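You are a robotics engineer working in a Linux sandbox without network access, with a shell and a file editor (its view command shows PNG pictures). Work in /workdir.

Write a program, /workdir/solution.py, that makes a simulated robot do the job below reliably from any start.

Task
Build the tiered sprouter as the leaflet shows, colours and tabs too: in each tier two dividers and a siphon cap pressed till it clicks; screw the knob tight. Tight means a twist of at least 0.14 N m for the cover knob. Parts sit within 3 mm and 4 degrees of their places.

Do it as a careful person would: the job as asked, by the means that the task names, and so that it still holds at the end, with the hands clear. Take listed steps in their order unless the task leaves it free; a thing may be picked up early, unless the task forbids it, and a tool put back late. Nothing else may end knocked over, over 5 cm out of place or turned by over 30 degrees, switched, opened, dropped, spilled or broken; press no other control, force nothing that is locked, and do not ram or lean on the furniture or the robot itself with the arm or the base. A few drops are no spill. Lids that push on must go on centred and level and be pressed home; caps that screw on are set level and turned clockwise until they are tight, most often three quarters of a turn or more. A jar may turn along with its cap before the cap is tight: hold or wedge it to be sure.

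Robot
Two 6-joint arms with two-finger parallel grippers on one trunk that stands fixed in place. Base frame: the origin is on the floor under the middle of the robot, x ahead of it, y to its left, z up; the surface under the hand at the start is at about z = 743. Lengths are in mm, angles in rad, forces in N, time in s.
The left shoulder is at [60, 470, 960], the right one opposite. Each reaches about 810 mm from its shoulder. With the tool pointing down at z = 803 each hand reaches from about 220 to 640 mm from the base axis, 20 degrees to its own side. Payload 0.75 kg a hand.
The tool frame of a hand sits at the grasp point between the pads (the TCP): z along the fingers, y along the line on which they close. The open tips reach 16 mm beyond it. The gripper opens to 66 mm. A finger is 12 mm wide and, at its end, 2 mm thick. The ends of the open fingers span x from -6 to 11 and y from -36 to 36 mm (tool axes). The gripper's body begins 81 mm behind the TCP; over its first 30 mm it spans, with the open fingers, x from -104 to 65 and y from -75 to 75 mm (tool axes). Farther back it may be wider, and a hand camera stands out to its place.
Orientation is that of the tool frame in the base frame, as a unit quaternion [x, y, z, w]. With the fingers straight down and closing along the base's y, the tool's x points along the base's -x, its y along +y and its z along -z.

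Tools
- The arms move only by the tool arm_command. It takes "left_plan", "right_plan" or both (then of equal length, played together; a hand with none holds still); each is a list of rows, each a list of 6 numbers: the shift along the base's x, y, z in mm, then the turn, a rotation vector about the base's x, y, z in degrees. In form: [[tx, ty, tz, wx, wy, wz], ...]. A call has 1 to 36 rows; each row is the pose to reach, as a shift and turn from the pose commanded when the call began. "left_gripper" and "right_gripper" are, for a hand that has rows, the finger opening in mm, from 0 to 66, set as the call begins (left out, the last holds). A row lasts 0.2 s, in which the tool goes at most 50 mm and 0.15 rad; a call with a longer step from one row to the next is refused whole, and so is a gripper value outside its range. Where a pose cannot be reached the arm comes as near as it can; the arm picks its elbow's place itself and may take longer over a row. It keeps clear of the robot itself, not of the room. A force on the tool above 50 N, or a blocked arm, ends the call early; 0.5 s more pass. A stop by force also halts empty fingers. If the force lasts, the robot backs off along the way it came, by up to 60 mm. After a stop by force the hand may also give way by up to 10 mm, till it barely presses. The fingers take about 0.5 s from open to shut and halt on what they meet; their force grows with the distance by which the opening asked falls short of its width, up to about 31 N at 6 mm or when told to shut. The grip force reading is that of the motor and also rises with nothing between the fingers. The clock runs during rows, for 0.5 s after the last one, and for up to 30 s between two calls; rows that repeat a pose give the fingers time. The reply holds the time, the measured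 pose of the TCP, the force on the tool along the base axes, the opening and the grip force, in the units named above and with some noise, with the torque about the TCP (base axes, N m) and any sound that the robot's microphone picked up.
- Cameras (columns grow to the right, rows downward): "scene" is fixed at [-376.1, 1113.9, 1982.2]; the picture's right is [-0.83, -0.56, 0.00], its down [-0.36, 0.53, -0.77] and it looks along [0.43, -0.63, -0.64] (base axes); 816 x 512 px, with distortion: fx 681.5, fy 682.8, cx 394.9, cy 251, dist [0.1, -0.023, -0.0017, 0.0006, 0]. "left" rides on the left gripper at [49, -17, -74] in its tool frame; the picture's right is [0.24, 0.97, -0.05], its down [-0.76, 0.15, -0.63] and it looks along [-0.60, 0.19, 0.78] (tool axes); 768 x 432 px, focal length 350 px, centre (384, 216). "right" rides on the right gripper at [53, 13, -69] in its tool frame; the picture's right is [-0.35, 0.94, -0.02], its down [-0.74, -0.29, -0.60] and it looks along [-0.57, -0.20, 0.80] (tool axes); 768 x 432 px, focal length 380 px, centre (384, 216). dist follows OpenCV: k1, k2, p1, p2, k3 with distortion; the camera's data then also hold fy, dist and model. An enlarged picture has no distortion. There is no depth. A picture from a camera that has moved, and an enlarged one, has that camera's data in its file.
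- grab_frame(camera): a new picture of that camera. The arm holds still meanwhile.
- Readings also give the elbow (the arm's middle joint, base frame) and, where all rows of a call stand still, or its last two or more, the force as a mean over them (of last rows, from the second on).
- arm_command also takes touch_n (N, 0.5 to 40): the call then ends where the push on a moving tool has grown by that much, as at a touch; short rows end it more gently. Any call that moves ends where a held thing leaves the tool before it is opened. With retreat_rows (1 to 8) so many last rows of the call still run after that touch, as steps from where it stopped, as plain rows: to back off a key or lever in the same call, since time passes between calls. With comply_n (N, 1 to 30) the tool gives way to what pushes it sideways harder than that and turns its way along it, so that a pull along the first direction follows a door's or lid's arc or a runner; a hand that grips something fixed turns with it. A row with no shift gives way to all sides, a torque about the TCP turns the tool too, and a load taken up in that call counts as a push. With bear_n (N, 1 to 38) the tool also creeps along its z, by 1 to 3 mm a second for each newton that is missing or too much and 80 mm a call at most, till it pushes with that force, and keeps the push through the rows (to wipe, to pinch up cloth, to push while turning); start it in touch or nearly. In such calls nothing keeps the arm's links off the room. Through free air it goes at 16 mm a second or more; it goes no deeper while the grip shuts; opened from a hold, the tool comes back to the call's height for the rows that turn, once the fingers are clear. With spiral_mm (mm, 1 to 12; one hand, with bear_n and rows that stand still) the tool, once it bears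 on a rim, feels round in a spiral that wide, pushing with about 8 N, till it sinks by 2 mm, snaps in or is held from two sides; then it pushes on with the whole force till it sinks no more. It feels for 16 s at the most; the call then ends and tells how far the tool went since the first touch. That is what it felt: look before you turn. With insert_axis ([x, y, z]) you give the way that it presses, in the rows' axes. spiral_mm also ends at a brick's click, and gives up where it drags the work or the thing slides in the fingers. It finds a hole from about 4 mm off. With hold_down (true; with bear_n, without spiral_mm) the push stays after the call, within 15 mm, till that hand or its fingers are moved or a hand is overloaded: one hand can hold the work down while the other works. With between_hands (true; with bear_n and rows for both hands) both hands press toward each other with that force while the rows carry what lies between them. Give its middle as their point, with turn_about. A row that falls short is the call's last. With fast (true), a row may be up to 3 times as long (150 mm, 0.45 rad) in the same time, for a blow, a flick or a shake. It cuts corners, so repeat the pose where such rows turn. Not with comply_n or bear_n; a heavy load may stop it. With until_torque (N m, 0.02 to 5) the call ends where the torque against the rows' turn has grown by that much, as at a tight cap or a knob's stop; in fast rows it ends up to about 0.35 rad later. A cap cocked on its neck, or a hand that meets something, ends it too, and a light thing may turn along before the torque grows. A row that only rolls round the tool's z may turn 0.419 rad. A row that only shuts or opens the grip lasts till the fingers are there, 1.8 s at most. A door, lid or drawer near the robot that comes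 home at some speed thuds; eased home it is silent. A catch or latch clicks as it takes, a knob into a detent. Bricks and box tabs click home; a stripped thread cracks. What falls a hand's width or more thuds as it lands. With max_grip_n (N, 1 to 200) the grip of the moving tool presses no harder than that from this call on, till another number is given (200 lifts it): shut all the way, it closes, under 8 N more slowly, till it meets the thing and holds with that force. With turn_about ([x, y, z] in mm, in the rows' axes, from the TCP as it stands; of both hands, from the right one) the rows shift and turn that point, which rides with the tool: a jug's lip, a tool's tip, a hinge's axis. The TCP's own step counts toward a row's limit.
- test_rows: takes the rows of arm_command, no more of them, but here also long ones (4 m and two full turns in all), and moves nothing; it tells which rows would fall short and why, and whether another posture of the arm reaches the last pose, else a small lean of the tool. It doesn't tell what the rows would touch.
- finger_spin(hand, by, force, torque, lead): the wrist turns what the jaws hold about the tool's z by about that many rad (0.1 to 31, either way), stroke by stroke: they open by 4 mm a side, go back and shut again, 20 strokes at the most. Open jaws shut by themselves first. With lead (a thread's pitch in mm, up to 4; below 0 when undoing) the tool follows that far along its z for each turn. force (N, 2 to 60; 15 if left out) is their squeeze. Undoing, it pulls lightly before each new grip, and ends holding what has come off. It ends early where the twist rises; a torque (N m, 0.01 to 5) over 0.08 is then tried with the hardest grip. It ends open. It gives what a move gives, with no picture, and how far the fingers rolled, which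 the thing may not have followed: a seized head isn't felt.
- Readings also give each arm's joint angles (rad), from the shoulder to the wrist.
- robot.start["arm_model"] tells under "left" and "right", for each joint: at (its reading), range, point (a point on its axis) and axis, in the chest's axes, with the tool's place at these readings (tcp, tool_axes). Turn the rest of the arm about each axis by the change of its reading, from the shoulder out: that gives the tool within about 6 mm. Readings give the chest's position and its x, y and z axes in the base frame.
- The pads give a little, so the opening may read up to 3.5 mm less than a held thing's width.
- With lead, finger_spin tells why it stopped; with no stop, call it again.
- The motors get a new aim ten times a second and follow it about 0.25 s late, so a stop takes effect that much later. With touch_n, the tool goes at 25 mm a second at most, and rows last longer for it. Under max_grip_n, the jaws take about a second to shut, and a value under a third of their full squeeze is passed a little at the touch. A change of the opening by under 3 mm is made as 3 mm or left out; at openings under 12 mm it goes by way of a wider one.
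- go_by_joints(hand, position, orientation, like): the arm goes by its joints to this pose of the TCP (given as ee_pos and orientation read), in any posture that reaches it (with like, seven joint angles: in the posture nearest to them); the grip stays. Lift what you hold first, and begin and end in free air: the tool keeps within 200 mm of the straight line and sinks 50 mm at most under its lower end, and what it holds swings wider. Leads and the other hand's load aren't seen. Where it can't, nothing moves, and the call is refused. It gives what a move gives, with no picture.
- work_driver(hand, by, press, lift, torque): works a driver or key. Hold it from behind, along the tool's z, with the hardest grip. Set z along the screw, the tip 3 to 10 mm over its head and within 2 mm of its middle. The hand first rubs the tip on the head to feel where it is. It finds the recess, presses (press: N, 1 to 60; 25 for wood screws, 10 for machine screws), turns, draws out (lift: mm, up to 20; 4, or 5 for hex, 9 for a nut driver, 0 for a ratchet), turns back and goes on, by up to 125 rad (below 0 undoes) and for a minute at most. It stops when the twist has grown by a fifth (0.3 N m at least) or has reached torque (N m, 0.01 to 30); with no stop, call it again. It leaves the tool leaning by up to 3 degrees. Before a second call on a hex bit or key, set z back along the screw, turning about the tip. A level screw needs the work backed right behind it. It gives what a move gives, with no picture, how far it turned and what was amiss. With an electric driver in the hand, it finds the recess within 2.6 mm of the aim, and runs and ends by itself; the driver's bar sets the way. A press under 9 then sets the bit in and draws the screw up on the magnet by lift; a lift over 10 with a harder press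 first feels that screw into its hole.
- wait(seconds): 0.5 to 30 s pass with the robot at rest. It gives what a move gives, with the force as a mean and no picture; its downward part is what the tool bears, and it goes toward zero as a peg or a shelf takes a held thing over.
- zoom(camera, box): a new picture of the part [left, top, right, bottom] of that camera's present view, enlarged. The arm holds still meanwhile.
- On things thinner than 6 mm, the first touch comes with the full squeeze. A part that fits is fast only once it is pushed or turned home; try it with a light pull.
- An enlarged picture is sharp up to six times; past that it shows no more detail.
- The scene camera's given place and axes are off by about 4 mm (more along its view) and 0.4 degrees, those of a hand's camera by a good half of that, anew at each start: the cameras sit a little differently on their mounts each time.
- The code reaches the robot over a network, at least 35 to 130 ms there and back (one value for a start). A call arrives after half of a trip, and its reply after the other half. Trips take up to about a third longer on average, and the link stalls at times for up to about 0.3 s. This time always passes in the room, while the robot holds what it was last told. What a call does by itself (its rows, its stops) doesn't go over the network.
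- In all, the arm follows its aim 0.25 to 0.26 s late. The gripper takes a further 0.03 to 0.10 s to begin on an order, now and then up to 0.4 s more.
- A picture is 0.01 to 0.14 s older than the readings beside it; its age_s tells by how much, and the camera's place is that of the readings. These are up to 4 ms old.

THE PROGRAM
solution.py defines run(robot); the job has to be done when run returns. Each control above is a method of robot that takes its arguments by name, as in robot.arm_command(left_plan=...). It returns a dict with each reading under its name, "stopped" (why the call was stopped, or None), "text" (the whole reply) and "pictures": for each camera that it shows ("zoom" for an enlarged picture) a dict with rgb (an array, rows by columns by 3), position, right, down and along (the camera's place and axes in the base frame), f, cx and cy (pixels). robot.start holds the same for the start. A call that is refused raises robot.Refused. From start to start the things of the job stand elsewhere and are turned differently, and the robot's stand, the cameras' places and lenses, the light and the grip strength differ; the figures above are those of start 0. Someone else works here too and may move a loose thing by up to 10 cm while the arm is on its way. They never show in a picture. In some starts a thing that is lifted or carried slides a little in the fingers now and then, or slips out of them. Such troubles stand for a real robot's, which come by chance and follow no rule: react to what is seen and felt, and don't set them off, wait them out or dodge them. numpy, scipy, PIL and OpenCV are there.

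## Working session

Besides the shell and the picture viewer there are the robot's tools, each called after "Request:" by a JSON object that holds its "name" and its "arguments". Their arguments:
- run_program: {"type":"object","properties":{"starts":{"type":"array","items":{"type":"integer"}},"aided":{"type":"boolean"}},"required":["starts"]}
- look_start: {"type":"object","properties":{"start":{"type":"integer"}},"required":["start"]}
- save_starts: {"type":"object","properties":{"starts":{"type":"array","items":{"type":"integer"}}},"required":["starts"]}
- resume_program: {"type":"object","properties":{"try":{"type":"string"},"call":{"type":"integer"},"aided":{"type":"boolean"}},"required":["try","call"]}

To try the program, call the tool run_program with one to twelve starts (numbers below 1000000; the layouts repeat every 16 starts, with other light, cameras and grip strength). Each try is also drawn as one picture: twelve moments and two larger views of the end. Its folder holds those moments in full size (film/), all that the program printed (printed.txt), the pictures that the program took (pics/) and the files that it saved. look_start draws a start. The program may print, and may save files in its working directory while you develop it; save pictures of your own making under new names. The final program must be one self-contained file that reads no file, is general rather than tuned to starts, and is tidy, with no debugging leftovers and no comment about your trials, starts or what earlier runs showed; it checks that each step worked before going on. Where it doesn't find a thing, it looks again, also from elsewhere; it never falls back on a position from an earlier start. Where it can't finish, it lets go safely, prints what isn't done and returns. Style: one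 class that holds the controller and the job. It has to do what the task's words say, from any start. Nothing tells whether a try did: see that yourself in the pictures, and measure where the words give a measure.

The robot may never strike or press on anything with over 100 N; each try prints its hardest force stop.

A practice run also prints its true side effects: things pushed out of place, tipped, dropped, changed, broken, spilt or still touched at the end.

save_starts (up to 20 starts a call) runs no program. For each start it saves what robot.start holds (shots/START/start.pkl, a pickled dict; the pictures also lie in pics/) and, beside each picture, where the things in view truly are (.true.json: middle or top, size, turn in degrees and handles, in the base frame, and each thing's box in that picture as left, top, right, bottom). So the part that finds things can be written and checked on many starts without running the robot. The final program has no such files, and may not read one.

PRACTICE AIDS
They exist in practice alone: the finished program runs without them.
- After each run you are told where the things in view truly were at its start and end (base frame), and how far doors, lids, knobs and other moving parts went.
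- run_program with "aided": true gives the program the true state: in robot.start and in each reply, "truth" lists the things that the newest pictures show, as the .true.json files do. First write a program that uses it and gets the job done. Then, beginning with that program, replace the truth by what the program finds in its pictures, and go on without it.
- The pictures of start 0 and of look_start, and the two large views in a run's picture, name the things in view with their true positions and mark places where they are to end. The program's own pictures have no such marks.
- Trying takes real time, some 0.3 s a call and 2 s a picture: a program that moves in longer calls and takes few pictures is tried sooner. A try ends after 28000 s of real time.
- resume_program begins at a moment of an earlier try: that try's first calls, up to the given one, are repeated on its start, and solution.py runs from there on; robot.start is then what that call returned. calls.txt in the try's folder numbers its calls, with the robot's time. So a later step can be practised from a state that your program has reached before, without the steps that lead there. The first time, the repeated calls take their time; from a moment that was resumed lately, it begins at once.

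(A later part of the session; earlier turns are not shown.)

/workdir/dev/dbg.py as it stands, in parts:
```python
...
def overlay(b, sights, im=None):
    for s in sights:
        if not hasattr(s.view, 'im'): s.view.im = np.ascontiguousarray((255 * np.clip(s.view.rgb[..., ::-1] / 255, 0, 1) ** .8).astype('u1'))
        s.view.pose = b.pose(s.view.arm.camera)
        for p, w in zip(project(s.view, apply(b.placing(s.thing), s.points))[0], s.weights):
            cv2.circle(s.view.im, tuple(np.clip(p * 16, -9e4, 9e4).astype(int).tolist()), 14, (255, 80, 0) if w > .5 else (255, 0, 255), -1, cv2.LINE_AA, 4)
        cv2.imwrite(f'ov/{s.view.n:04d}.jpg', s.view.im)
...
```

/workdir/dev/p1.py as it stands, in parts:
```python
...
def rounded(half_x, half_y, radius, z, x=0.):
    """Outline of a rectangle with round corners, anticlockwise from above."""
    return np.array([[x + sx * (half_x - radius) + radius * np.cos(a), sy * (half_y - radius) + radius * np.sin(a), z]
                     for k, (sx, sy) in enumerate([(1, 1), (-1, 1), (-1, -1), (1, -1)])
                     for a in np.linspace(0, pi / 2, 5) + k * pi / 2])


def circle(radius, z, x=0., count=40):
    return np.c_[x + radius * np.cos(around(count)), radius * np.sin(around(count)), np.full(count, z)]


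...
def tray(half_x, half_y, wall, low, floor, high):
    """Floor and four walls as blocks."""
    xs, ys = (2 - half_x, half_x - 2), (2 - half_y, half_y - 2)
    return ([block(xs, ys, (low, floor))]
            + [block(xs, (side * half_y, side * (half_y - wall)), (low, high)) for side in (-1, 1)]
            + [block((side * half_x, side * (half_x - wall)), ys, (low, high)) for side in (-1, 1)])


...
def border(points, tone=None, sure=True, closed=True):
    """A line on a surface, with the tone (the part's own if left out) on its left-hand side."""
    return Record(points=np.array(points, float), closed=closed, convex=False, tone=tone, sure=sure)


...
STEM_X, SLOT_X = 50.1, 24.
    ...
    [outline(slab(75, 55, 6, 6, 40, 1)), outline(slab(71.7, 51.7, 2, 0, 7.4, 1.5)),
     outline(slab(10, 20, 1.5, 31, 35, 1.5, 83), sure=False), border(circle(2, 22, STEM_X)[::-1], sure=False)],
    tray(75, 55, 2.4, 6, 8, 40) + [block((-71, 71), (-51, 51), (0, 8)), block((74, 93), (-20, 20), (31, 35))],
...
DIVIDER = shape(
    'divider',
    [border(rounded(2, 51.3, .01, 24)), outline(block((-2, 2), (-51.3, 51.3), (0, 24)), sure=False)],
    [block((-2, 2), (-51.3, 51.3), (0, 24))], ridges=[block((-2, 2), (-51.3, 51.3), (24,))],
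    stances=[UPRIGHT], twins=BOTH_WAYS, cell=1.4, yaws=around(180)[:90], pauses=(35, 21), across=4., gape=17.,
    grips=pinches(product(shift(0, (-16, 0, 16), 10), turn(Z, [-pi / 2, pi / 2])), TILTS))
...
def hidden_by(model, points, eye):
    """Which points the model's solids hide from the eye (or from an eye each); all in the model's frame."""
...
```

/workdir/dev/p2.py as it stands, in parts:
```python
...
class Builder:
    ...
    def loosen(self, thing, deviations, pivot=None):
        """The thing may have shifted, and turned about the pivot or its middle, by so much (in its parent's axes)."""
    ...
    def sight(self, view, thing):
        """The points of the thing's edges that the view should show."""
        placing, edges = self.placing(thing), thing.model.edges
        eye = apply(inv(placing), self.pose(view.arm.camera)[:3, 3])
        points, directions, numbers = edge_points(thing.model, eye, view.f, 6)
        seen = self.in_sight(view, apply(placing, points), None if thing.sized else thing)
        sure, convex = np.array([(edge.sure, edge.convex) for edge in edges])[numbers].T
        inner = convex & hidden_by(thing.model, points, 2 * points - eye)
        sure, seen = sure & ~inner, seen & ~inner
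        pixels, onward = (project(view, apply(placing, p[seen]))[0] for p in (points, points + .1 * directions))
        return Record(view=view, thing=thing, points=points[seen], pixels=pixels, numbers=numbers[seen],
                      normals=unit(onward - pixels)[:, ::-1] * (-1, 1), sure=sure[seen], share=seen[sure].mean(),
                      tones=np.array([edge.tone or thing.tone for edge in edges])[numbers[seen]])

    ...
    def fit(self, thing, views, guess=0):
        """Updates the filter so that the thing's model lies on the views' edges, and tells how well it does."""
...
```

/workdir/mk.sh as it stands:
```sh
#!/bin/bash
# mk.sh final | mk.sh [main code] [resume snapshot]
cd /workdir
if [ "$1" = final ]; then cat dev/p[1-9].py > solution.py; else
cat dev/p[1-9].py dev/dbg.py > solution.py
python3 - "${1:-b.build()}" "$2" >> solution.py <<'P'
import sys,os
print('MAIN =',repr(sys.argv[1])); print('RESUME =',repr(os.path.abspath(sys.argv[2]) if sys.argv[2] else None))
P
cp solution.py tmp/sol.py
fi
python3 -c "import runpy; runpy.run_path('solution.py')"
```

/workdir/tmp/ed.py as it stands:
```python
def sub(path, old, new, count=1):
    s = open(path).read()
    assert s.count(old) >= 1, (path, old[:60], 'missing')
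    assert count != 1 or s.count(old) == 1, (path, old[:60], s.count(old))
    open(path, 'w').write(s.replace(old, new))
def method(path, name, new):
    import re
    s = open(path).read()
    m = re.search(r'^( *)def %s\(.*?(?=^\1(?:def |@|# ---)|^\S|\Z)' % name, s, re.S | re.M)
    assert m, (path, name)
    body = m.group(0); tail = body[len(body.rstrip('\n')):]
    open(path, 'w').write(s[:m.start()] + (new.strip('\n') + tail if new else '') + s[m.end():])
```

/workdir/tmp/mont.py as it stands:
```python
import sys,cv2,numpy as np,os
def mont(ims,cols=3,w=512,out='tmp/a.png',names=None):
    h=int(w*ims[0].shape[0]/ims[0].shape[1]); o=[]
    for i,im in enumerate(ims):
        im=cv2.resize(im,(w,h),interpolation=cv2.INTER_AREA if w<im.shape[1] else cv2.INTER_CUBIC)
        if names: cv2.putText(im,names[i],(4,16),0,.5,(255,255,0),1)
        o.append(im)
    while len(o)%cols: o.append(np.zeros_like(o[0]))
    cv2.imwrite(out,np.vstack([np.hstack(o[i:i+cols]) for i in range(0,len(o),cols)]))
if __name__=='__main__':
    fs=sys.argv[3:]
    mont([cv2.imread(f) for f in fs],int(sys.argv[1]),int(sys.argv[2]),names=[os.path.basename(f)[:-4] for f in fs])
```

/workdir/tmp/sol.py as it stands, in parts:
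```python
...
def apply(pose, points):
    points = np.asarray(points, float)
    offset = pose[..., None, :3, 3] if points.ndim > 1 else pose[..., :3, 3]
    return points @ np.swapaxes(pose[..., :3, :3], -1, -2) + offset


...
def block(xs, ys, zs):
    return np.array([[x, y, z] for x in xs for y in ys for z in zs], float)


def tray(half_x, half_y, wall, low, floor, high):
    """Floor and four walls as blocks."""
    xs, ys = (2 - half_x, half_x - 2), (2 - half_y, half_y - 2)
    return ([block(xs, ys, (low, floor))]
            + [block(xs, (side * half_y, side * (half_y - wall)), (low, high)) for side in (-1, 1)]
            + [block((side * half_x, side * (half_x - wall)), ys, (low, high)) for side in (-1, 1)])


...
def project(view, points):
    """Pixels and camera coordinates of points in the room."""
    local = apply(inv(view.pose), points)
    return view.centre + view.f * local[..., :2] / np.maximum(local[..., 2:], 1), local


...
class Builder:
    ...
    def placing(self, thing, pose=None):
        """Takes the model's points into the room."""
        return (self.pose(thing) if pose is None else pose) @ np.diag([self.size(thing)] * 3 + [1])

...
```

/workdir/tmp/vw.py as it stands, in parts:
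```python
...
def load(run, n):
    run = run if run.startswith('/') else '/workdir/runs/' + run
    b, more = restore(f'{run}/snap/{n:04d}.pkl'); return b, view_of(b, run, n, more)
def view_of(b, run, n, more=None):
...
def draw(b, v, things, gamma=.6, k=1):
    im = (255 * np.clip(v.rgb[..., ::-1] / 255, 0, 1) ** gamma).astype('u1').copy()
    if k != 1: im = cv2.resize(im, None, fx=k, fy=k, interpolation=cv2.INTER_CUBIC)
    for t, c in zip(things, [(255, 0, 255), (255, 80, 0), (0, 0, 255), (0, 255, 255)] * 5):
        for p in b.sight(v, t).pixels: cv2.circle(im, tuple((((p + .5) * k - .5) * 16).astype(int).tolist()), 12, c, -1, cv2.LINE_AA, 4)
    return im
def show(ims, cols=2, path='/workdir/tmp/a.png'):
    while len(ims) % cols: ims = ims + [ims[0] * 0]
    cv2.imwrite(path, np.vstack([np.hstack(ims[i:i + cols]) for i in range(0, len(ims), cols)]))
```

```bash
cd /workdir && cut -c1-130 runs/020_start0/log.txt | awk '/seat/{f=1} f' | head -100
```

```text
#85 t=187 cpu=1 seat .
  #[86] r base: q 0.91 sc 0.81 sh 1.00 su 3 at [353.  39. 765.] err [ 2.6 -0.1  0.4] yaw 0.3 tilt 0.3/0
#86 t=187 cpu=1 lower .
  #[88, 89] rl green tier: q 0.85 sc 0.91 sh 0.60 su 9 at [340.  47. 824.] err [ 1.9 -0.4  1.6] yaw -0.1 tilt 0.9/1
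    watch True off [ 6.1 -0.7 22.8] [ 0.5 -0.5 -0.4] inhand [ 1.9  0.4  0.3  0.5 -0.2  0.1]
    glide x3 off [-0.7 -0.5 -0.4] [0.2 0.2 0.2] F [-1.9  2.9  0.7] w 2.3
  #[93, 94] rl green tier: q 0.82 sc 0.88 sh 0.57 su 2 at [343.  42. 809.] err [ 2.2 -0.7  1.3] yaw -0.4 tilt 0.4/1
    watch True off [1.2 1.1 8.4] [ 0.  -0.4  0.2] inhand [ 2.   0.6  0.5  0.5 -0.1  0. ]
    glide x3 off [-0.1  0.4 -2. ] [0.5 0.  0.1] F [-0.7  1.2 -4.8] w 2.3
  #[98, 99] rl green tier: q 0.79 sc 0.85 sh 0.58 su 1 at [345.  43. 808.] err [ 2.5 -0.7  1.5] yaw 0.4 tilt 0.1/0
    watch True off [ 0.4 -0.5  7.7] [-0.3 -0.2  0. ] inhand [ 1.9  0.6  0.5  0.5 -0.2  0. ]
    glide x1 off [ 0.5 -1.7  3.8] [-0.2 -0.3 -0.1] F [-1.9  2.   5.7] w 2.3
  #[101, 102] rl green tier: q 0.79 sc 0.86 sh 0.34 su 4 at [345.  41. 805.] err [ 1.8 -0.1  1.7] yaw 0.4 tilt 0.7/1
    watch True off [-1.4  1.6  3.9] [ 0.   0.5 -0.1] inhand [ 2.   0.6  0.1  0.4 -0.4 -0.1]
    glide x1 off [ 0.1 -1.9  2.2] [-0.4 -0.2 -0. ] F [-0.1 -1.7 -4.8] w 2.3
  #[105] r base: q 0.91 sc 0.81 sh 1.00 su 0 at [353.  39. 766.] err [2.8 0.  1.1] yaw 0.4 tilt 0.3/0
#105 t=209 cpu=2 lower .
  #[107, 108] rl green tier: q 0.82 sc 0.89 sh 0.60 su 2 at [344.  45. 824.] err [ 2.8 -0.5  1.4] yaw 0.4 tilt 0.1/0
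    watch True off [ 1.7 -0.9 23.4] [-0.1 -0.2 -0.1] inhand [ 1.9  0.6  0.5  0.5 -0.4 -0. ]
    glide x3 off [ 0.5 -1.3  0.7] [-0.1 -0.1 -0.1] F [ 1.5 -3.3  0.9] w 2.3
  #[112, 113] rl green tier: q 0.85 sc 0.89 sh 0.58 su 0 at [345.  42. 810.] err [ 2.3 -0.4  1.5] yaw 0.4 tilt 0.3/1
    watch True off [-1.1  0.9  9.5] [ 0.1 -0.1 -0. ] inhand [ 2.   0.7  0.6  0.4 -0.2 -0.1]
    glide x3 off [-0.3 -0.7 -0.8] [0.3 0.2 0. ] F [ 3.2 -5.8 -3.4] w 2.3
  #[117, 118] rl green tier: q 0.82 sc 0.87 sh 0.57 su 1 at [345.  42. 810.] err [ 2.6 -0.7  1.6] yaw 0.4 tilt 0.1/0
    watch True off [-0.1  0.6  8.6] [-0.1 -0.2 -0.1] inhand [ 1.8  0.7  0.6  0.5 -0.3 -0. ]
    glide x1 off [ 0.3 -0.5  0.5] [-0.2 -0.3  0.2] F [ 2.6 -4.1  6.6] w 2.3
  #[120, 121] rl green tier: q 0.76 sc 0.86 sh 0.25 su 5 at [344.  42. 802.] err [2.2 0.5 1.8] yaw -0.1 tilt 0.8/0
    watch True off [0.1 0.7 0.8] [0.1 0.5 0.4] inhand [ 2.2  0.7  0.   0.4 -0.5 -0.2]
#121 t=223 cpu=3 let_go . base [353.0, 38.0, 781.0] [0.7, 0.7, 0.7, 0.01, 0.01, 0.01]
    #123 grip (np.float64(21.990299378425966),) w 22.4 N 0.1 F [-1.1  1.4  0.8]
    glide x1 off [-0.1  0.7 -2.3] [ 0.3 -0.1 -0. ] F [-1.3  1.7 -4.7] w 22.4
    #125 grip (66.0,) w 66.0 N 0.1 F [-2.5  5.1  0. ]
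  #[126, 127] rl green tier: q 0.91 sc 0.95 sh 0.34 su 1 at [344.  42. 801.] err [2.1 0.3 1.5] yaw -0.1 tilt 0.3/0
    watch True off [0.  0.2 0.3] [ 0.1 -0.   0.1] inhand [ 0.   0.2  0.3  0.1 -0.   0.1]
#127 t=230 cpu=3 add . green tier [-24.0, 0.0, 8.0]
    plan divider 1: right cost 2.0 tilts 0 0 w 4.0 goal [373.  26. 790.] lean 0 yaw 151 cpu 0.0
    plan divider 2: right cost 2.0 tilts 0 0 w 4.0 goal [373.  26. 790.] lean 0 yaw 151 cpu 0.0
    plan divider 3: right cost 2.3 tilts 8 8 w 4.0 goal [373.  26. 790.] lean 0 yaw 151 cpu 0.0
    plan divider 4: right cost 2.3 tilts 8 8 w 4.0 goal [373.  26. 790.] lean 0 yaw 151 cpu 0.0
    plan divider 5: right cost 2.2 tilts 8 8 w 4.0 goal [373.  26. 790.] lean 0 yaw 151 cpu 0.0
    plan divider 6: right cost 2.0 tilts 0 0 w 4.0 goal [373.  26. 790.] lean 0 yaw 151 cpu 0.0
#127 t=230 cpu=3 view_from left [351.94, 37.97, 811.44] 310 40 -0.98
#128 t=235 cpu=3 pick .
  #[130] r divider 6: q 0.82 sc 0.90 sh 1.00 su 2 at [ 419. -414.  765.] err [1.9 0.4 1.5] yaw -0.4 tilt 0.0/0
    glide x1 off [-0.3  0.1 -0.7] [0.1 0.3 0.4] F [1.6 0.1 2.6] w 17.2
  #[132] r divider 6: q 0.75 sc 0.86 sh 1.00 su 1 at [ 419. -414.  765.] err [1.9 0.5 1.2] yaw -0.3 tilt 0.0/0
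    glide x3 off [0.3 0.2 0.1] [-0.2 -0.6  0.2] F [ 5.1  0.6 -2.4] w 17.2
    #136 grip (0,) w 3.0 N 31.3 F [5.2 0.9 0.4]
    glide x1 off [-0.2 -0.1 -0.5] [ 0.1 -0.7 -0. ] F [ 3.9 -0.8 -4. ] w 3.0
#137 t=248 cpu=3 seat .
  #[138] l green tier: q 0.56 sc 0.71 sh 0.58 su 3 at [344.  42. 801.] err [ 1.7 -0.3  0.9] yaw 0.0 tilt 0.2/0
#138 t=248 cpu=3 lower .
  #[140, 141] lr divider 6: q 0.67 sc 0.86 sh 0.66 su 5 at [369.  26. 846.] err [1.5 0.8 2.3] yaw 0.1 tilt 4.4/4
  #[140, 141] lr green tier: q 0.71 sc 0.71 sh 0.50 su 6 at [344.  42. 801.] err [2.  0.1 1. ] yaw 0.1 tilt 0.2/0
    watch True off [ 1.6  3.3 44.2] [ 4.3  0.3 -0.2] inhand [ 1.9 -0.1  2.9  0.3  3.6 -0. ]
    glide x3 off [-0.7 -0.1 -0.3] [-0.1 -0.1 -0. ] F [-0.1 -0.2  2. ] w 3.0
  #[145, 146] lr divider 6: q 0.62 sc 0.84 sh 0.66 su 1 at [372.  26. 836.] err [1.7 0.5 1.1] yaw 0.0 tilt 0.5/0
  #[145, 146] lr green tier: q 0.65 sc 0.71 sh 0.51 su 17 at [344.  43. 801.] err [2.  0.6 1. ] yaw 0.2 tilt 0.2/0
    watch True off [ 0.1  1.5 34.1] [ 0.4 -0.3 -0.3] inhand [ 1.8 -0.1  3.6  0.2  3.8 -0. ]
    glide x3 off [1.  1.1 2.4] [ 0.6 -0.1 -0.3] F [ 5.8  9.8 -1.6] w 3.0
  #[150, 151] lr divider 6: q 0.67 sc 0.86 sh 0.68 su 1 at [374.  28. 838.] err [ 2.7 -0.7  0.3] yaw -0.1 tilt 0.5/1
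  #[150, 151] lr green tier: q 0.57 sc 0.70 sh 0.50 su 4 at [344.  42. 801.] err [2.  0.5 1. ] yaw 0.1 tilt 0.2/0
    watch True off [ 0.  -2.  37.2] [-0.6 -0.2 -0.1] inhand [ 1.9 -0.1  3.5  0.2  3.8 -0. ]
    glide x1 off [-0.3 -0.2 -0.3] [ 0.1  0.2 -0. ] F [-0.1 -0.7  2.3] w 3.0
  #[153, 154] lr divider 6: q 0.63 sc 0.84 sh 0.68 su 0 at [372.  27. 836.] err [ 2.3 -0.4  0.7] yaw 0.0 tilt 0.1/0
  #[153, 154] lr green tier: q 0.67 sc 0.72 sh 0.50 su 9 at [344.  43. 801.] err [2.1 0.7 0.9] yaw 0.1 tilt 0.2/0
    watch True off [ 0.1  0.7 34.4] [ 0.  -0.4 -0.2] inhand [ 1.8 -0.1  3.7  0.2  3.8 -0. ]
  #[155, 156] lr divider 6: q 0.60 sc 0.83 sh 0.70 su 0 at [372.  26. 835.] err [ 2.3 -0.6  0.5] yaw -0.0 tilt 0.1/0
  #[155, 156] lr green tier: q 0.65 sc 0.71 sh 0.50 su 1 at [344.  43. 801.] err [2.1 0.7 1. ] yaw 0.1 tilt 0.2/0
    watch True off [ 0.1  0.8 34.3] [ 0.  -0.4 -0.2] inhand [ 1.8 -0.1  3.8  0.2  3.8 -0. ]
    glide x3 off [ 0.2 -0.2 -1. ] [-0.3  0.6  0.2] F [ 1.8  2.8 -3. ] w 3.0
  #[160, 161] lr divider 6: q 0.65 sc 0.85 sh 0.67 su 0 at [373.  27. 821.] err [ 1.8 -0.2 -0.1] yaw -0.6 tilt 0.6/0
  #[160, 161] lr green tier: q 0.64 sc 0.69 sh 0.49 su 14 at [344.  43. 801.] err [2.4 1.  0.8] yaw 0.2 tilt 0.3/0
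    watch True off [ 0.3  0.7 19.8] [ 0.4 -0.5  0.2] inhand [ 1.6 -0.1  3.8  0.1  3.7 -0.1]
    glide x1 off [-0.1 -0.2 -0.4] [ 0.2  0.5 -0. ] F [ 5.5 10.7 -1.9] w 3.0
  #[163, 164] lr divider 6: q 0.58 sc 0.83 sh 0.67 su 1 at [373.  27. 821.] err [ 1.8 -1.   0.4] yaw 0.2 tilt 0.3/0
  #[163, 164] lr divider 6: q 0.58 sc 0.83 sh 0.67 su 1 at [373.  27. 822.] err [ 1.7 -0.9  0.5] yaw 0.3 tilt 0.3/0
  #[163, 164] lr divider 6: q 0.27 sc 0.35 sh 0.60 su 25 at [371.  26. 837.] err [ 0.9 -0.8  1.9] yaw 0.9 tilt 18.9/0
  #[163, 164] lr divider 6: q 0.58 sc 0.83 sh 0.67 su 12 at [373.  27. 821.] err [ 1.8 -1.   0.5] yaw 0.2 tilt 0.3/0
  #[163, 164] lr divider 6: q 0.52 sc 0.71 sh 0.67 su 6 at [371.  24. 822.] err [ 0.1 -3.8  0.5] yaw 0.2 tilt 0.3/0
  #[163, 164] lr divider 6: q 0.52 sc 0.52 sh 0.76 su 31 at [372.  28. 819.] err [ 1.  -0.4 -1.9] yaw 0.0 tilt 10.4/0
  #[163, 164] lr divider 6: q 0.35 sc 0.41 sh 0.90 su 25 at [373.  26. 802.] err [  2.4  -1.6 -18.5] yaw -0.2 tilt 10.3/0
  #[163, 164] lr divider 6: q 0.48 sc 0.43 sh 0.95 su 18 at [374.  28. 798.] err [  3.3   0.4 -23.1] yaw -0.4 tilt 2.2/0
  #[163, 164] lr divider 6: q 0.45 sc 0.36 sh 0.81 su 17 at [372.  29. 817.] err [ 1.3  1.4 -4.3] yaw 0.6 tilt 11.0/0
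  #[163, 164] lr divider 6: q 0.45 sc 0.40 sh 0.95 su 23 at [374.  26. 800.] err [  3.1  -1.6 -21.5] yaw -0.5 tilt 7.6/0
  #[163, 164] lr divider 6: q 0.48 sc 0.43 sh 0.94 su 7 at [375.  28. 798.] err [  3.5   0.3 -23.4] yaw -0.6 tilt 2.4/0
  #[163, 164] lr divider 6: q 0.35 sc 0.28 sh 0.84 su 10 at [372.  28. 813.] err [ 0.8 -0.3 -8.2] yaw 1.0 tilt 15.3/0
  #[163, 164] lr divider 6: q 0.50 sc 0.43 sh 0.95 su 16 at [375.  28. 797.] err [  3.8   0.  -23.7] yaw -0.9 tilt 2.9/0
  #[163, 164] lr green tier: q 0.63 sc 0.67 sh 0.49 su 10 at [344.  43. 801.] err [2.4 0.2 0.8] yaw 1.0 tilt 0.3/0
    watch True off [ 0.   0.6 20.3] [-0.  -0.7  0.3] inhand [-0.1  0.1  0.2 -0.1 -0.2 -0.2]
    glide x3 off [ 0.2 -0.6  0.6] [ 0.4  0.6 -0. ] F [-2.8 -4.5 -2.5] w 3.0
  #[168, 169] lr divider 6: q 0.59 sc 0.83 sh 0.68 su 0 at [373.  27. 823.] err [ 2.1 -1.1  0.5] yaw -0.0 tilt 0.4/0
  #[168, 169] lr divider 6: q 0.59 sc 0.83 sh 0.68 su 0 at [373.  27. 823.] err [ 2.1 -1.1  0.5] yaw -0.1 tilt 0.5/0
  #[168, 169] lr divider 6: q 0.22 sc 0.33 sh 0.62 su 23 at [371.  26. 837.] err [ 1.1 -1.1  2.2] yaw 0.4 tilt 18.0/0
  #[168, 169] lr divider 6: q 0.60 sc 0.83 sh 0.68 su 11 at [373.  27. 823.] err [ 2.1 -1.2  0.5] yaw -0.1 tilt 0.5/0
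  #[168, 169] lr divider 6: q 0.45 sc 0.75 sh 0.67 su 4 at [373.  26. 822.] err [ 1.8 -1.6  0.4] yaw 0.1 tilt 0.4/0
  #[168, 169] lr divider 6: q 0.63 sc 0.66 sh 0.72 su 55 at [370.  25. 824.] err [-1.  -2.7  1.7] yaw -0.2 tilt 5.8/0
  #[168, 169] lr divider 6: q 0.34 sc 0.40 sh 0.89 su 23 at [373.  26. 804.] err [  2.4  -2.2 -18. ] yaw -0.4 tilt 10.9/0
  #[168, 169] lr divider 6: q 0.48 sc 0.43 sh 0.95 su 19 at [374.  27. 799.] err [  3.4  -0.6 -23.4] yaw -0.8 tilt 2.5/0
  #[168, 169] lr divider 6: q 0.44 sc 0.35 sh 0.82 su 14 at [372.  29. 817.] err [ 1.5  1.1 -5. ] yaw 0.5 tilt 11.2/0
```

```bash
cd /workdir && cut -c1-150 runs/020_start0/log.txt | awk '/168, 169/{f=1} f' | grep -v -E "^  #\[.*lr|plan " | head -75
```

```text
    watch True off [-0.2  0.6 21.5] [ 0.2 -0.7 -0. ] inhand [ 0.1 -0.  -0.   0.   0.2  0.1]
    glide x1 off [ 0.1  0.  -1.2] [ 0.6  0.8 -0.2] F [ 1.1  1.7 12.3] w 3.0
    watch True off [-0.5  1.  -1.5] [-0.  -0.9 -0.4] inhand [-0.1 -0.   0.2  0.1  0.3  0. ]
#172 t=280 cpu=8 let_go . green tier [373.0, 29.0, 789.0] [0.7, 0.7, 0.7, 0.01, 0.01, 0.01]
    #174 grip (np.float64(16.976679422071044),) w 16.8 N 0.0 F [-2.1 -2.8 -1.9]
    glide x1 off [-0.3  0.5  0.4] [ 0.1 -0.1  0.1] F [-1.3 -1.6 -4.2] w 16.8
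    #176 grip (66.0,) w 66.0 N 0.0 F [ 0.7  1.2 -3.2]
    watch True off [ 0.5  0.  -0.3] [-0.2  0.3 -0. ] inhand [ 0.5  0.  -0.3 -0.2  0.3 -0. ]
#178 t=287 cpu=8 add . green tier [24.0, 0.0, 8.0]
#178 t=287 cpu=8 park right
#179 t=293 cpu=8 view_from left [351.73, 39.57, 810.45] 310 40 -0.98
#180 t=294 cpu=8 pick .
  #[182] r divider 2: q 0.97 sc 0.98 sh 1.00 su 0 at [ 420. -367.  765.] err [1.1 0.  0.8] yaw 0.3 tilt 0.0/0
    glide x1 off [-0.2  0.3 -0.2] [0.2 0.1 0.2] F [2.3 0.3 2.9] w 16.8
  #[184] r divider 2: q 0.92 sc 0.96 sh 1.00 su 0 at [ 420. -367.  765.] err [1.3 0.1 0.7] yaw 0.4 tilt 0.0/0
    glide x1 off [-0.7  0.3 -1.2] [0.1 0.7 0.2] F [-0.3  1.1  2.3] w 16.8
    #186 grip (0,) w 3.0 N 31.2 F [1.7 1.2 2.9]
    glide x1 off [-0.8 -0.7 -0.3] [ 0.  -0.3  0. ] F [ 5.6  1.2 -3.3] w 3.0
#187 t=304 cpu=8 seat .
  #[188] l green tier: q 0.53 sc 0.69 sh 0.58 su 1 at [344.  43. 800.] err [ 1.8 -0.6  0.4] yaw -0.0 tilt 0.2/0
#188 t=304 cpu=8 view_from left [351.74, 39.53, 800.43] 380 55
#190 t=306 cpu=8 view_from left [351.71, 39.55, 810.37] 310 40 -0.98
  #[192] l green tier: q 0.56 sc 0.69 sh 0.59 su 4 at [343.  41. 800.] err [ 1.  -2.7  0.3] yaw 0.2 tilt 0.3/0
#192 t=308 cpu=8 lower .
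    watch True off [ 1.3  0.1 53.1] [-0.2  0.2 -0. ] inhand [ 1.3 -0.  -1.   0.3 -0.1  0.1]
    glide x3 off [-1.2  0.   0.1] [0.4 0.  0.2] F [ 3.   6.1 -2.8] w 3.0
    watch True off [ 1.5  0.2 35.3] [-0.4 -0.2  0.2] inhand [ 1.3 -0.  -1.2  0.3 -0.2  0.1]
    glide x3 off [-0.5 -0.3 -1.2] [ 0.1  0.2 -0.3] F [-1.1 -4.2 -2.7] w 3.0
    watch True off [ 0.7  0.6 33.7] [ 0.1 -0.2 -0.2] inhand [ 1.4  0.  -1.2  0.3 -0.  -0. ]
    glide x3 off [ 0.  -0.2 -1. ] [ 0.  -0.1 -0.1] F [ 5.1 11.9 -1.2] w 3.0
    watch True off [-0.4  0.2 33.5] [ 0.1 -0.1 -0.3] inhand [ -2.1  -0.1  -7.9  -0.2 -11.3   0.2]
    watch True off [ 0.1 -0.2 34.1] [-0.3  0.1 -0. ] inhand [ -2.9   0.   -8.4  -0.1 -11.7  -0.1]
    glide x3 off [1.2 2.  4.4] [ 0.5 -0.6  0.1] F [ 3.4  7.8 18.3] w 3.0
    watch True off [-1.4  2.7 20.8] [11.5 -0.1  0.6] inhand [-0.6  0.2  0.1 -0.3  0.6 -0.3]
    glide x3 off [1.8 0.5 2.6] [ 0.3  0.  -0. ] F [ 1.3 -1.4 15.1] w 3.0
    watch True off [-3.2  2.8 21. ] [12.   6.  -1.4] inhand [ 0.5 -1.1  0.1  7.   0.6 -0.5]
    glide x3 off [1.8 0.3 2.3] [ 0.6  0.4 -0.5] F [ 0.9 -3.  14.6] w 3.0
    watch True off [ 0.7  1.7 22.8] [ 9.6 -5.   1.5] inhand [-0.2  1.  -2.8 -4.5 -1.5  1.5]
    glide x3 off [1.2 0.7 3.6] [ 0.4 -0.1  0.2] F [ 1.3 -3.3 21.1] w 3.0
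    watch True off [ 0.2 -0.3 22.6] [ 9.  -1.   2.1] inhand [-0.4  0.7  0.3 -2.  -1.7 -0.2]
    glide x3 off [1.5 1.3 3.3] [0.6 0.2 0.2] F [ 3.1  0.3 19.1] w 3.0
    watch True off [ 0.3  2.4 22.2] [10.6 -0.5 -0.1] inhand [ 1.6 -0.1 -1.7  0.6 -0.1  0.3]
    glide x6 off [ 1.5 -2.7 -3.8] [ 0.   0.4 -1.4] F [4.1 0.  3.7] w 3.0
    watch True off [-2.9  4.  15.1] [16.3 -1.   0.3] inhand [ 0.4  0.3 -0.6 -1.3  4.7 -0.3]
    glide x3 off [1.6 1.  2.8] [-3.5  1.3 -1.4] F [ 8.8  4.  27.4] w 3.0
    glide x1 off [ 2.5  2.  23.5] [-3.7  1.3 -1.8] F [ -0.3 -11.   45.1] w 3.0
    watch True off [ 1.1  1.6 19.8] [11.9  0.   3. ] inhand [ 2.2  0.5 -1.7 -2.2  7.8 -0.6]
    glide x1 off [ -6.3  -9.4 -42.3] [-10.6   3.4  -2.1] F [ 2.3  5.1 -3.5] w 3.0
  #[254] l green tier: q 0.48 sc 0.63 sh 0.58 su 72 at [350.  35. 799.] err [ 1.5  0.3 -0.6] yaw 0.5 tilt 0.3/0
#254 t=424 cpu=20 view_from left [353.29, 37.03, 799.52] 380 55
#256 t=426 cpu=20 view_from left [353.25, 37.05, 809.46] 310 40 -0.98
  #[258] l green tier: q 0.60 sc 0.69 sh 0.58 su 8 at [352.  29. 799.] err [ 2.7 -5.5 -0.7] yaw 0.3 tilt 0.3/0
#258 t=429 cpu=20 lower .
    watch False off [-172.8  127.    -8.2] [ 13.1 -19.8 -60.8] inhand [ 2.2  0.5 -1.7 -2.2  7.7 -0.6]
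  #261 lower FAILED
    glide x1 off [  2.3 -29.6 -14.5] [-9.1  4.6 -3.3] F [ 0.1 -0.1 -3.8] w 3.0
  #[264] l green tier: q 0.59 sc 0.72 sh 0.57 su 1 at [352.  29. 799.] err [ 2.6 -5.6 -0.7] yaw 0.4 tilt 0.3/0
#264 t=443 cpu=22 lower .
    watch False off [-160.7  134.2  -20.1] [ 15.6 -20.3 -59.6] inhand [ 2.2  0.5 -1.7 -2.2  7.7 -0.6]
  #267 lower FAILED
    glide x1 off [ -3.4 -16.5  -9.6] [-7.3  4.6 -0.6] F [ 2.3  3.8 -4.5] w 3.0
  #[270] l green tier: q 0.58 sc 0.70 sh 0.58 su 1 at [351.  29. 799.] err [ 2.2 -5.5 -0.7] yaw 0.5 tilt 0.3/0
#270 t=458 cpu=23 lower .
    watch False off [-154.7  128.8  -17.9] [ 15.  -21.2 -58. ] inhand [ 2.2  0.5 -1.7 -2.3  7.7 -0.6]
  #273 lower FAILED
    glide x1 off [ -6.3 -14.   -9.8] [-7.   4.5  0.3] F [ 3.1  4.  -4. ] w 3.0
Traceback (most recent call last):
  File "solution.py", line 1648, in run
    try: exec(MAIN, {**globals(), "b": b})
         ~~~~^^^^^^^^^^^^^^^^^^^^^^^^^^^^^
  File "<string>", line 2, in <module>
  File "solution.py", line 1633, in g
    r = f(s, *a, **k)
  File "solution.py", line 1526, in add
    if self.pick(move) and self.seat(move):
```

```bash
cd /workdir && cut -c1-150 runs/020_start0/log.txt | awk '/#192 t/{f=1} f' | head -24; grep -n -E "^  #[0-9]+ arm_command" runs/020_start0/log.txt | cut -c1-300; sed -n 236,254p runs/020_start0/calls.txt | tr '\n' ';'
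```

```text
#192 t=308 cpu=8 lower .
  #[194, 195] lr divider 2: q 0.62 sc 0.78 sh 0.61 su 2 at [328.  48. 853.] err [ 1.4 -1.6  1.3] yaw -0.8 tilt 0.5/1
  #[194, 195] lr green tier: q 0.69 sc 0.77 sh 0.50 su 32 at [343.  44. 800.] err [1.5 0.2 0.4] yaw 0.1 tilt 0.3/0
    watch True off [ 1.3  0.1 53.1] [-0.2  0.2 -0. ] inhand [ 1.3 -0.  -1.   0.3 -0.1  0.1]
    glide x3 off [-1.2  0.   0.1] [0.4 0.  0.2] F [ 3.   6.1 -2.8] w 3.0
  #[199, 200] lr divider 2: q 0.61 sc 0.80 sh 0.59 su 0 at [328.  48. 836.] err [ 1.4 -1.9  1.5] yaw -0.6 tilt 0.4/1
  #[199, 200] lr green tier: q 0.68 sc 0.76 sh 0.46 su 52 at [344.  45. 800.] err [1.7 0.8 0.3] yaw 0.2 tilt 0.3/0
    watch True off [ 1.5  0.2 35.3] [-0.4 -0.2  0.2] inhand [ 1.3 -0.  -1.2  0.3 -0.2  0.1]
    glide x3 off [-0.5 -0.3 -1.2] [ 0.1  0.2 -0.3] F [-1.1 -4.2 -2.7] w 3.0
  #[204, 205] lr divider 2: q 0.62 sc 0.79 sh 0.60 su 0 at [329.  47. 834.] err [ 1.  -1.6  1.9] yaw -0.0 tilt 0.1/1
  #[204, 205] lr green tier: q 0.67 sc 0.76 sh 0.46 su 51 at [344.  44. 800.] err [1.8 0.2 0.4] yaw 0.0 tilt 0.2/0
    watch True off [ 0.7  0.6 33.7] [ 0.1 -0.2 -0.2] inhand [ 1.4  0.  -1.2  0.3 -0.  -0. ]
    glide x3 off [ 0.  -0.2 -1. ] [ 0.  -0.1 -0.1] F [ 5.1 11.9 -1.2] w 3.0
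  #[209, 210] lr divider 2: q 0.60 sc 0.78 sh 0.60 su 0 at [330.  47. 834.] err [ 0.9 -1.5  2.1] yaw 0.2 tilt 0.4/1
  #[209, 210] lr divider 2: q 0.55 sc 0.64 sh 0.55 su 16 at [330.  48. 841.] err [ 0.8 -1.3  9.3] yaw -0.0 tilt 1.6/1
  #[209, 210] lr divider 2: q 0.54 sc 0.58 sh 0.55 su 26 at [329.  46. 842.] err [-0.2 -2.5  9.9] yaw -0.2 tilt 1.8/1
  #[209, 210] lr divider 2: q 0.54 sc 0.62 sh 0.55 su 31 at [329.  47. 841.] err [ 0.5 -2.2  9.1] yaw 0.0 tilt 1.5/1
  #[209, 210] lr divider 2: q 0.52 sc 0.59 sh 0.56 su 29 at [329.  46. 841.] err [ 0.2 -2.7  9.3] yaw -0.4 tilt 1.4/1
  #[209, 210] lr divider 2: q 0.52 sc 0.58 sh 0.56 su 37 at [329.  46. 841.] err [ 0.2 -2.7  8.9] yaw 0.1 tilt 1.7/1
  #[209, 210] lr divider 2: q 0.59 sc 0.77 sh 0.60 su 15 at [330.  47. 834.] err [ 1.1 -1.7  1.7] yaw -0.0 tilt 0.1/1
  #[209, 210] lr divider 2: q 0.43 sc 0.35 sh 0.93 su 25 at [332.  49. 811.] err [  2.9  -0.1 -20.7] yaw 0.1 tilt 7.1/1
  #[209, 210] lr divider 2: q 0.22 sc 0.31 sh 0.64 su 26 at [330.  47. 837.] err [ 1.1 -1.8  5.2] yaw -0.6 tilt 6.6/1
  #[209, 210] lr divider 2: q 0.34 sc 0.27 sh 0.83 su 16 at [330.  46. 815.] err [  1.3  -3.3 -17.1] yaw -0.2 tilt 10.2/1
  #[209, 210] lr divider 2: q 0.42 sc 0.35 sh 0.94 su 14 at [332.  49. 810.] err [  3.5  -0.3 -21.5] yaw -0.1 tilt 7.0/1
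236 370.6 s zoom;237 370.6 s grab_frame;238 379.7 s arm_command;239 387.5 s arm_command;240 395.3 s arm_command;241 396.8 s arm_command;242 398.8 s arm_command;243 400.4 s arm_command;244 400.5 s zoom;245 400.6 s grab_frame;246 405.6 s arm_command;247 408.2 s arm_command;248 410.6 s arm_command;249 413.0 s arm_command;250 413.1 s zoom;251 413.2 s grab_frame;252 417.0 s arm_command;253 423.9 s arm_command;254 424.0 s zoom;
```

```bash
cd /workdir && python3 tmp/mont.py 2 768 runs/020_start0/ov/0138.jpg runs/020_start0/ov/0192.jpg runs/020_start0/ov/0153.jpg runs/020_start0/ov/0154.jpg
```

```text
(no output)
```

View /workdir/tmp/a.png

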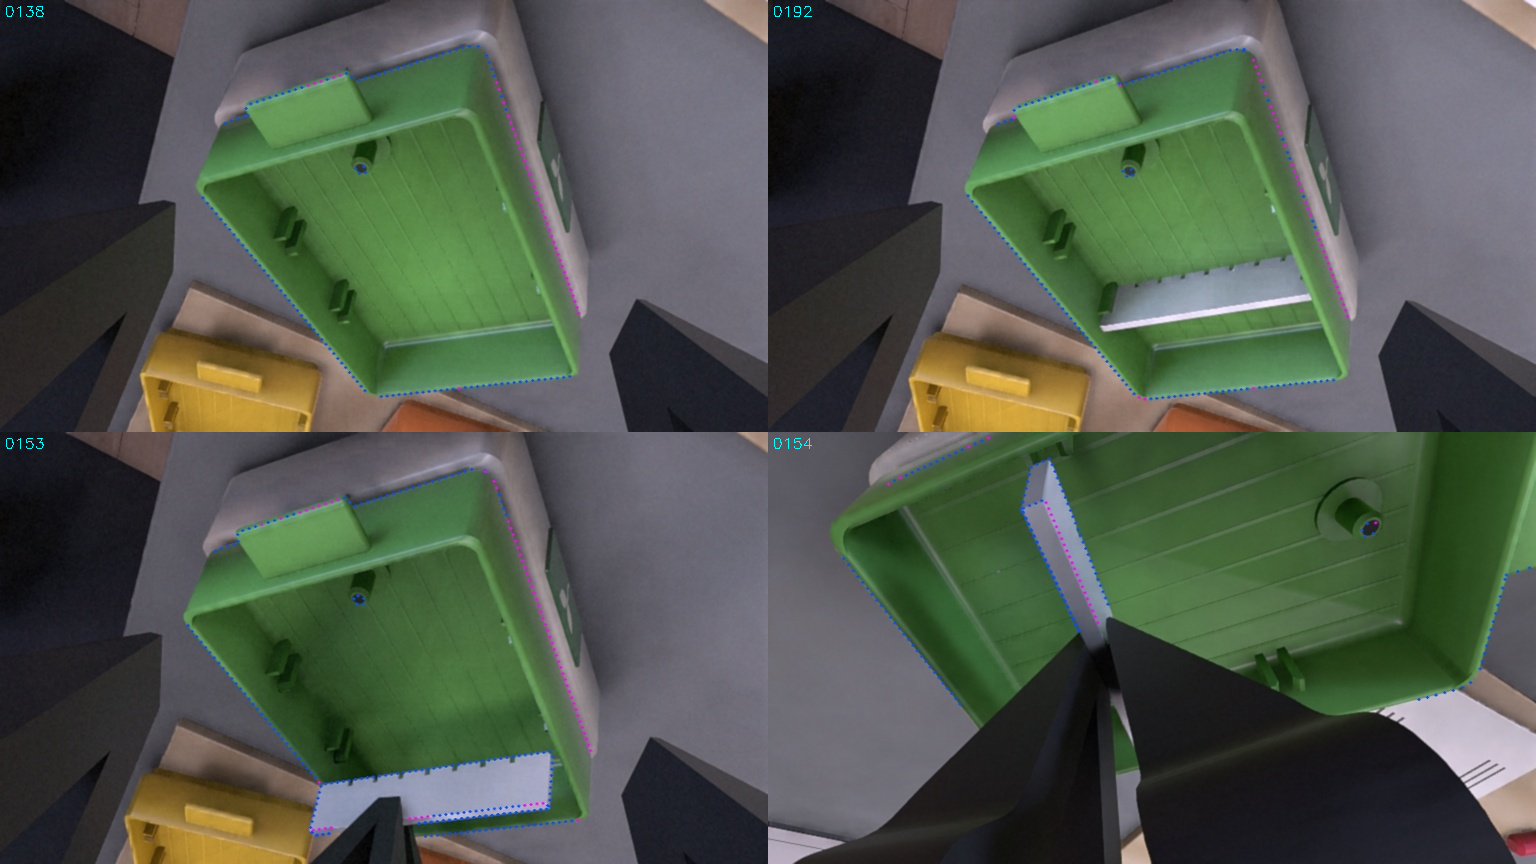

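```bash
cd /workdir && python3 - <<'E'
import sys; sys.path.insert(0,'tmp')
from ed import *
sub('dev/p1.py', "xs, ys = (2 - half_x, half_x - 2), (2 - half_y, half_y - 2)", "xs, ys = (3.5 - half_x, half_x - 3.5), (3.5 - half_y, half_y - 3.5)")
sub('dev/p1.py', "border(circle(2, 22, STEM_X)[::-1], sure=False)],", """border(circle(2, 22, STEM_X)[::-1], sure=False),
     border(rounded(74.8, 54.8, 5.8, 39.6), 'light', False), border(rounded(72.7, 52.7, 3.7, 39.6)[::-1], 'light', False)],""")
sub('dev/p2.py', """        inner = convex & hidden_by(thing.model, points, 2 * points - eye)
        sure, seen = sure & ~inner, seen & ~inner
""", """        tones = np.array([edge.tone or thing.tone for edge in edges])[numbers]
        if thing.model is DIVIDER and thing.parent not in (self.table, self.board):
            sure = convex
        backed = hidden_by(thing.model, points, 2 * points - eye)
        useless = np.where(backed, convex, (tones == 'light') & ~sure)
        sure, seen = sure & ~useless, seen & ~useless
""")
sub('dev/p2.py', "tones=np.array([edge.tone or thing.tone for edge in edges])[numbers[seen]])", "tones=tones[seen])")
E
./mk.sh; cat > tmp/t1.py <<'E'
from vw import *
ims=[]
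R='020_start0'
for n in (138,192):
    b, v = load(R, n); b.loosen(b.base,(3,3,0,0,0,.02)); r=b.fit(b.tiers[0],[v]); os.makedirs('ov',exist_ok=True); overlay(b,r.sights); ims.append(v.im)
for n in (154, 200):
    b, v = load(R, n); u = view_of(b, R, n-1); t=b.right.held; b.loosen(b.base,(3,3,0,0,0,.02))
    r=b.fit(t,[u,v]); r=b.fit(b.tiers[0],[u,v])
    if n==154: ims+=[u.im,v.im]
show(ims)
E
cd tmp && python3 t1.py | cut -c1-140
```

```text
  #[138] l green tier: q 0.52 sc 0.74 sh 0.54 su 2 at [342.  42. 801.] err [0.5 0.5 1.1] yaw -0.1 tilt 0.2/0
  #[192] l green tier: q 0.54 sc 0.77 sh 0.53 su 0 at [343.  44. 800.] err [0.7 0.3 0.4] yaw 0.0 tilt 0.2/0
  #[153, 154] lr divider 6: q 0.97 sc 0.84 sh 0.85 su 1 at [372.  27. 836.] err [ 2.3 -0.4  0.7] yaw 0.0 tilt 0.1/0
  #[153, 154] lr green tier: q 0.46 sc 0.69 sh 0.48 su 12 at [344.  42. 801.] err [1.5 0.3 1. ] yaw -0.3 tilt 0.2/0
  #[199, 200] lr divider 2: q 0.72 sc 0.80 sh 0.82 su 0 at [328.  48. 835.] err [ 1.4 -1.9  1.5] yaw -0.6 tilt 0.4/1
  #[199, 200] lr green tier: q 0.46 sc 0.68 sh 0.44 su 25 at [343.  44. 800.] err [ 1.3 -0.4  0.4] yaw 0.2 tilt 0.3/0
```

View /workdir/tmp/a.png

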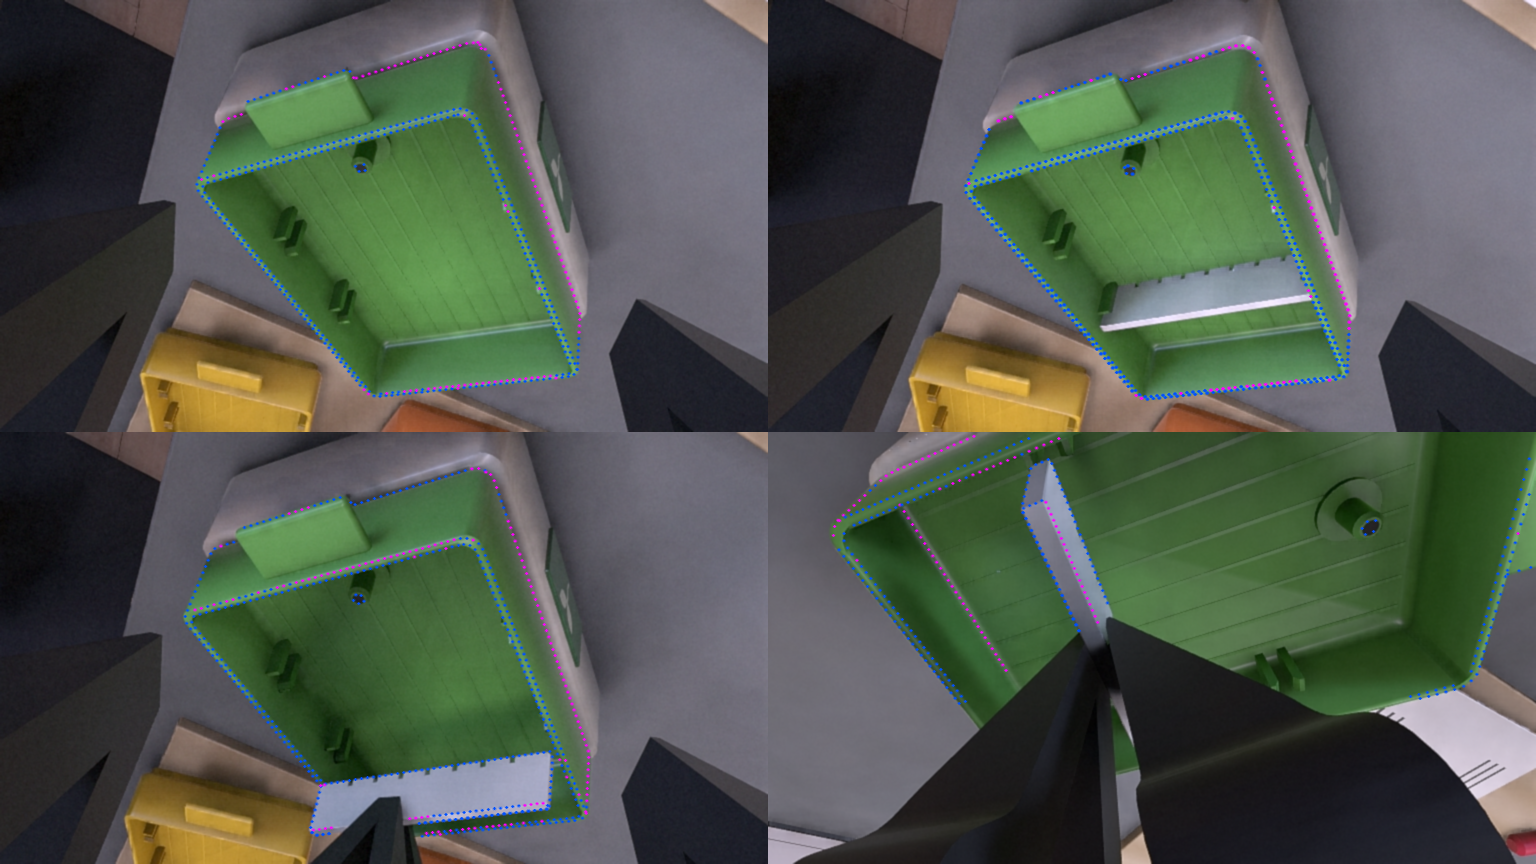

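```bash
cd /workdir && python3 - <<'E'
import sys; sys.path.insert(0,'tmp')
from ed import *
sub('dev/p1.py', "return ([block(xs, ys, (low, floor))]", "return ([block((1.8 - half_x, half_x - 1.8), (1.8 - half_y, half_y - 1.8), (low, floor))]")
E
./mk.sh; cat > tmp/t1.py <<'E'
from vw import *
import sol; sol.LOG=open('/dev/null','w')
R='020_start0'
ims=[]
for n,box in ((138,(330,20,522,128)),(93,None),(88,None),(126,None)):
    b, v = load(R, n); t=b.tiers[0]
    b.state[0]=0; b.covariance[0]=0; b.covariance[:,0]=0
    b.loosen(t,(3,3,3,.01,.01,.02)); b.fit(t,[v])
    p=project(v, apply(b.placing(t), block((-75,75),(-55,55),(15,))))
    c=p[0][p[1][:,2].argmin()].astype(int); x0,y0=np.clip(c-(96,54),0,(576,324))
    ims.append(draw(b,v,[t],k=4)[4*y0:4*y0+432,4*x0:4*x0+768])
show(ims)
E
cd tmp && python3 t1.py | cut -c1-140
```

```text
(no output)
```

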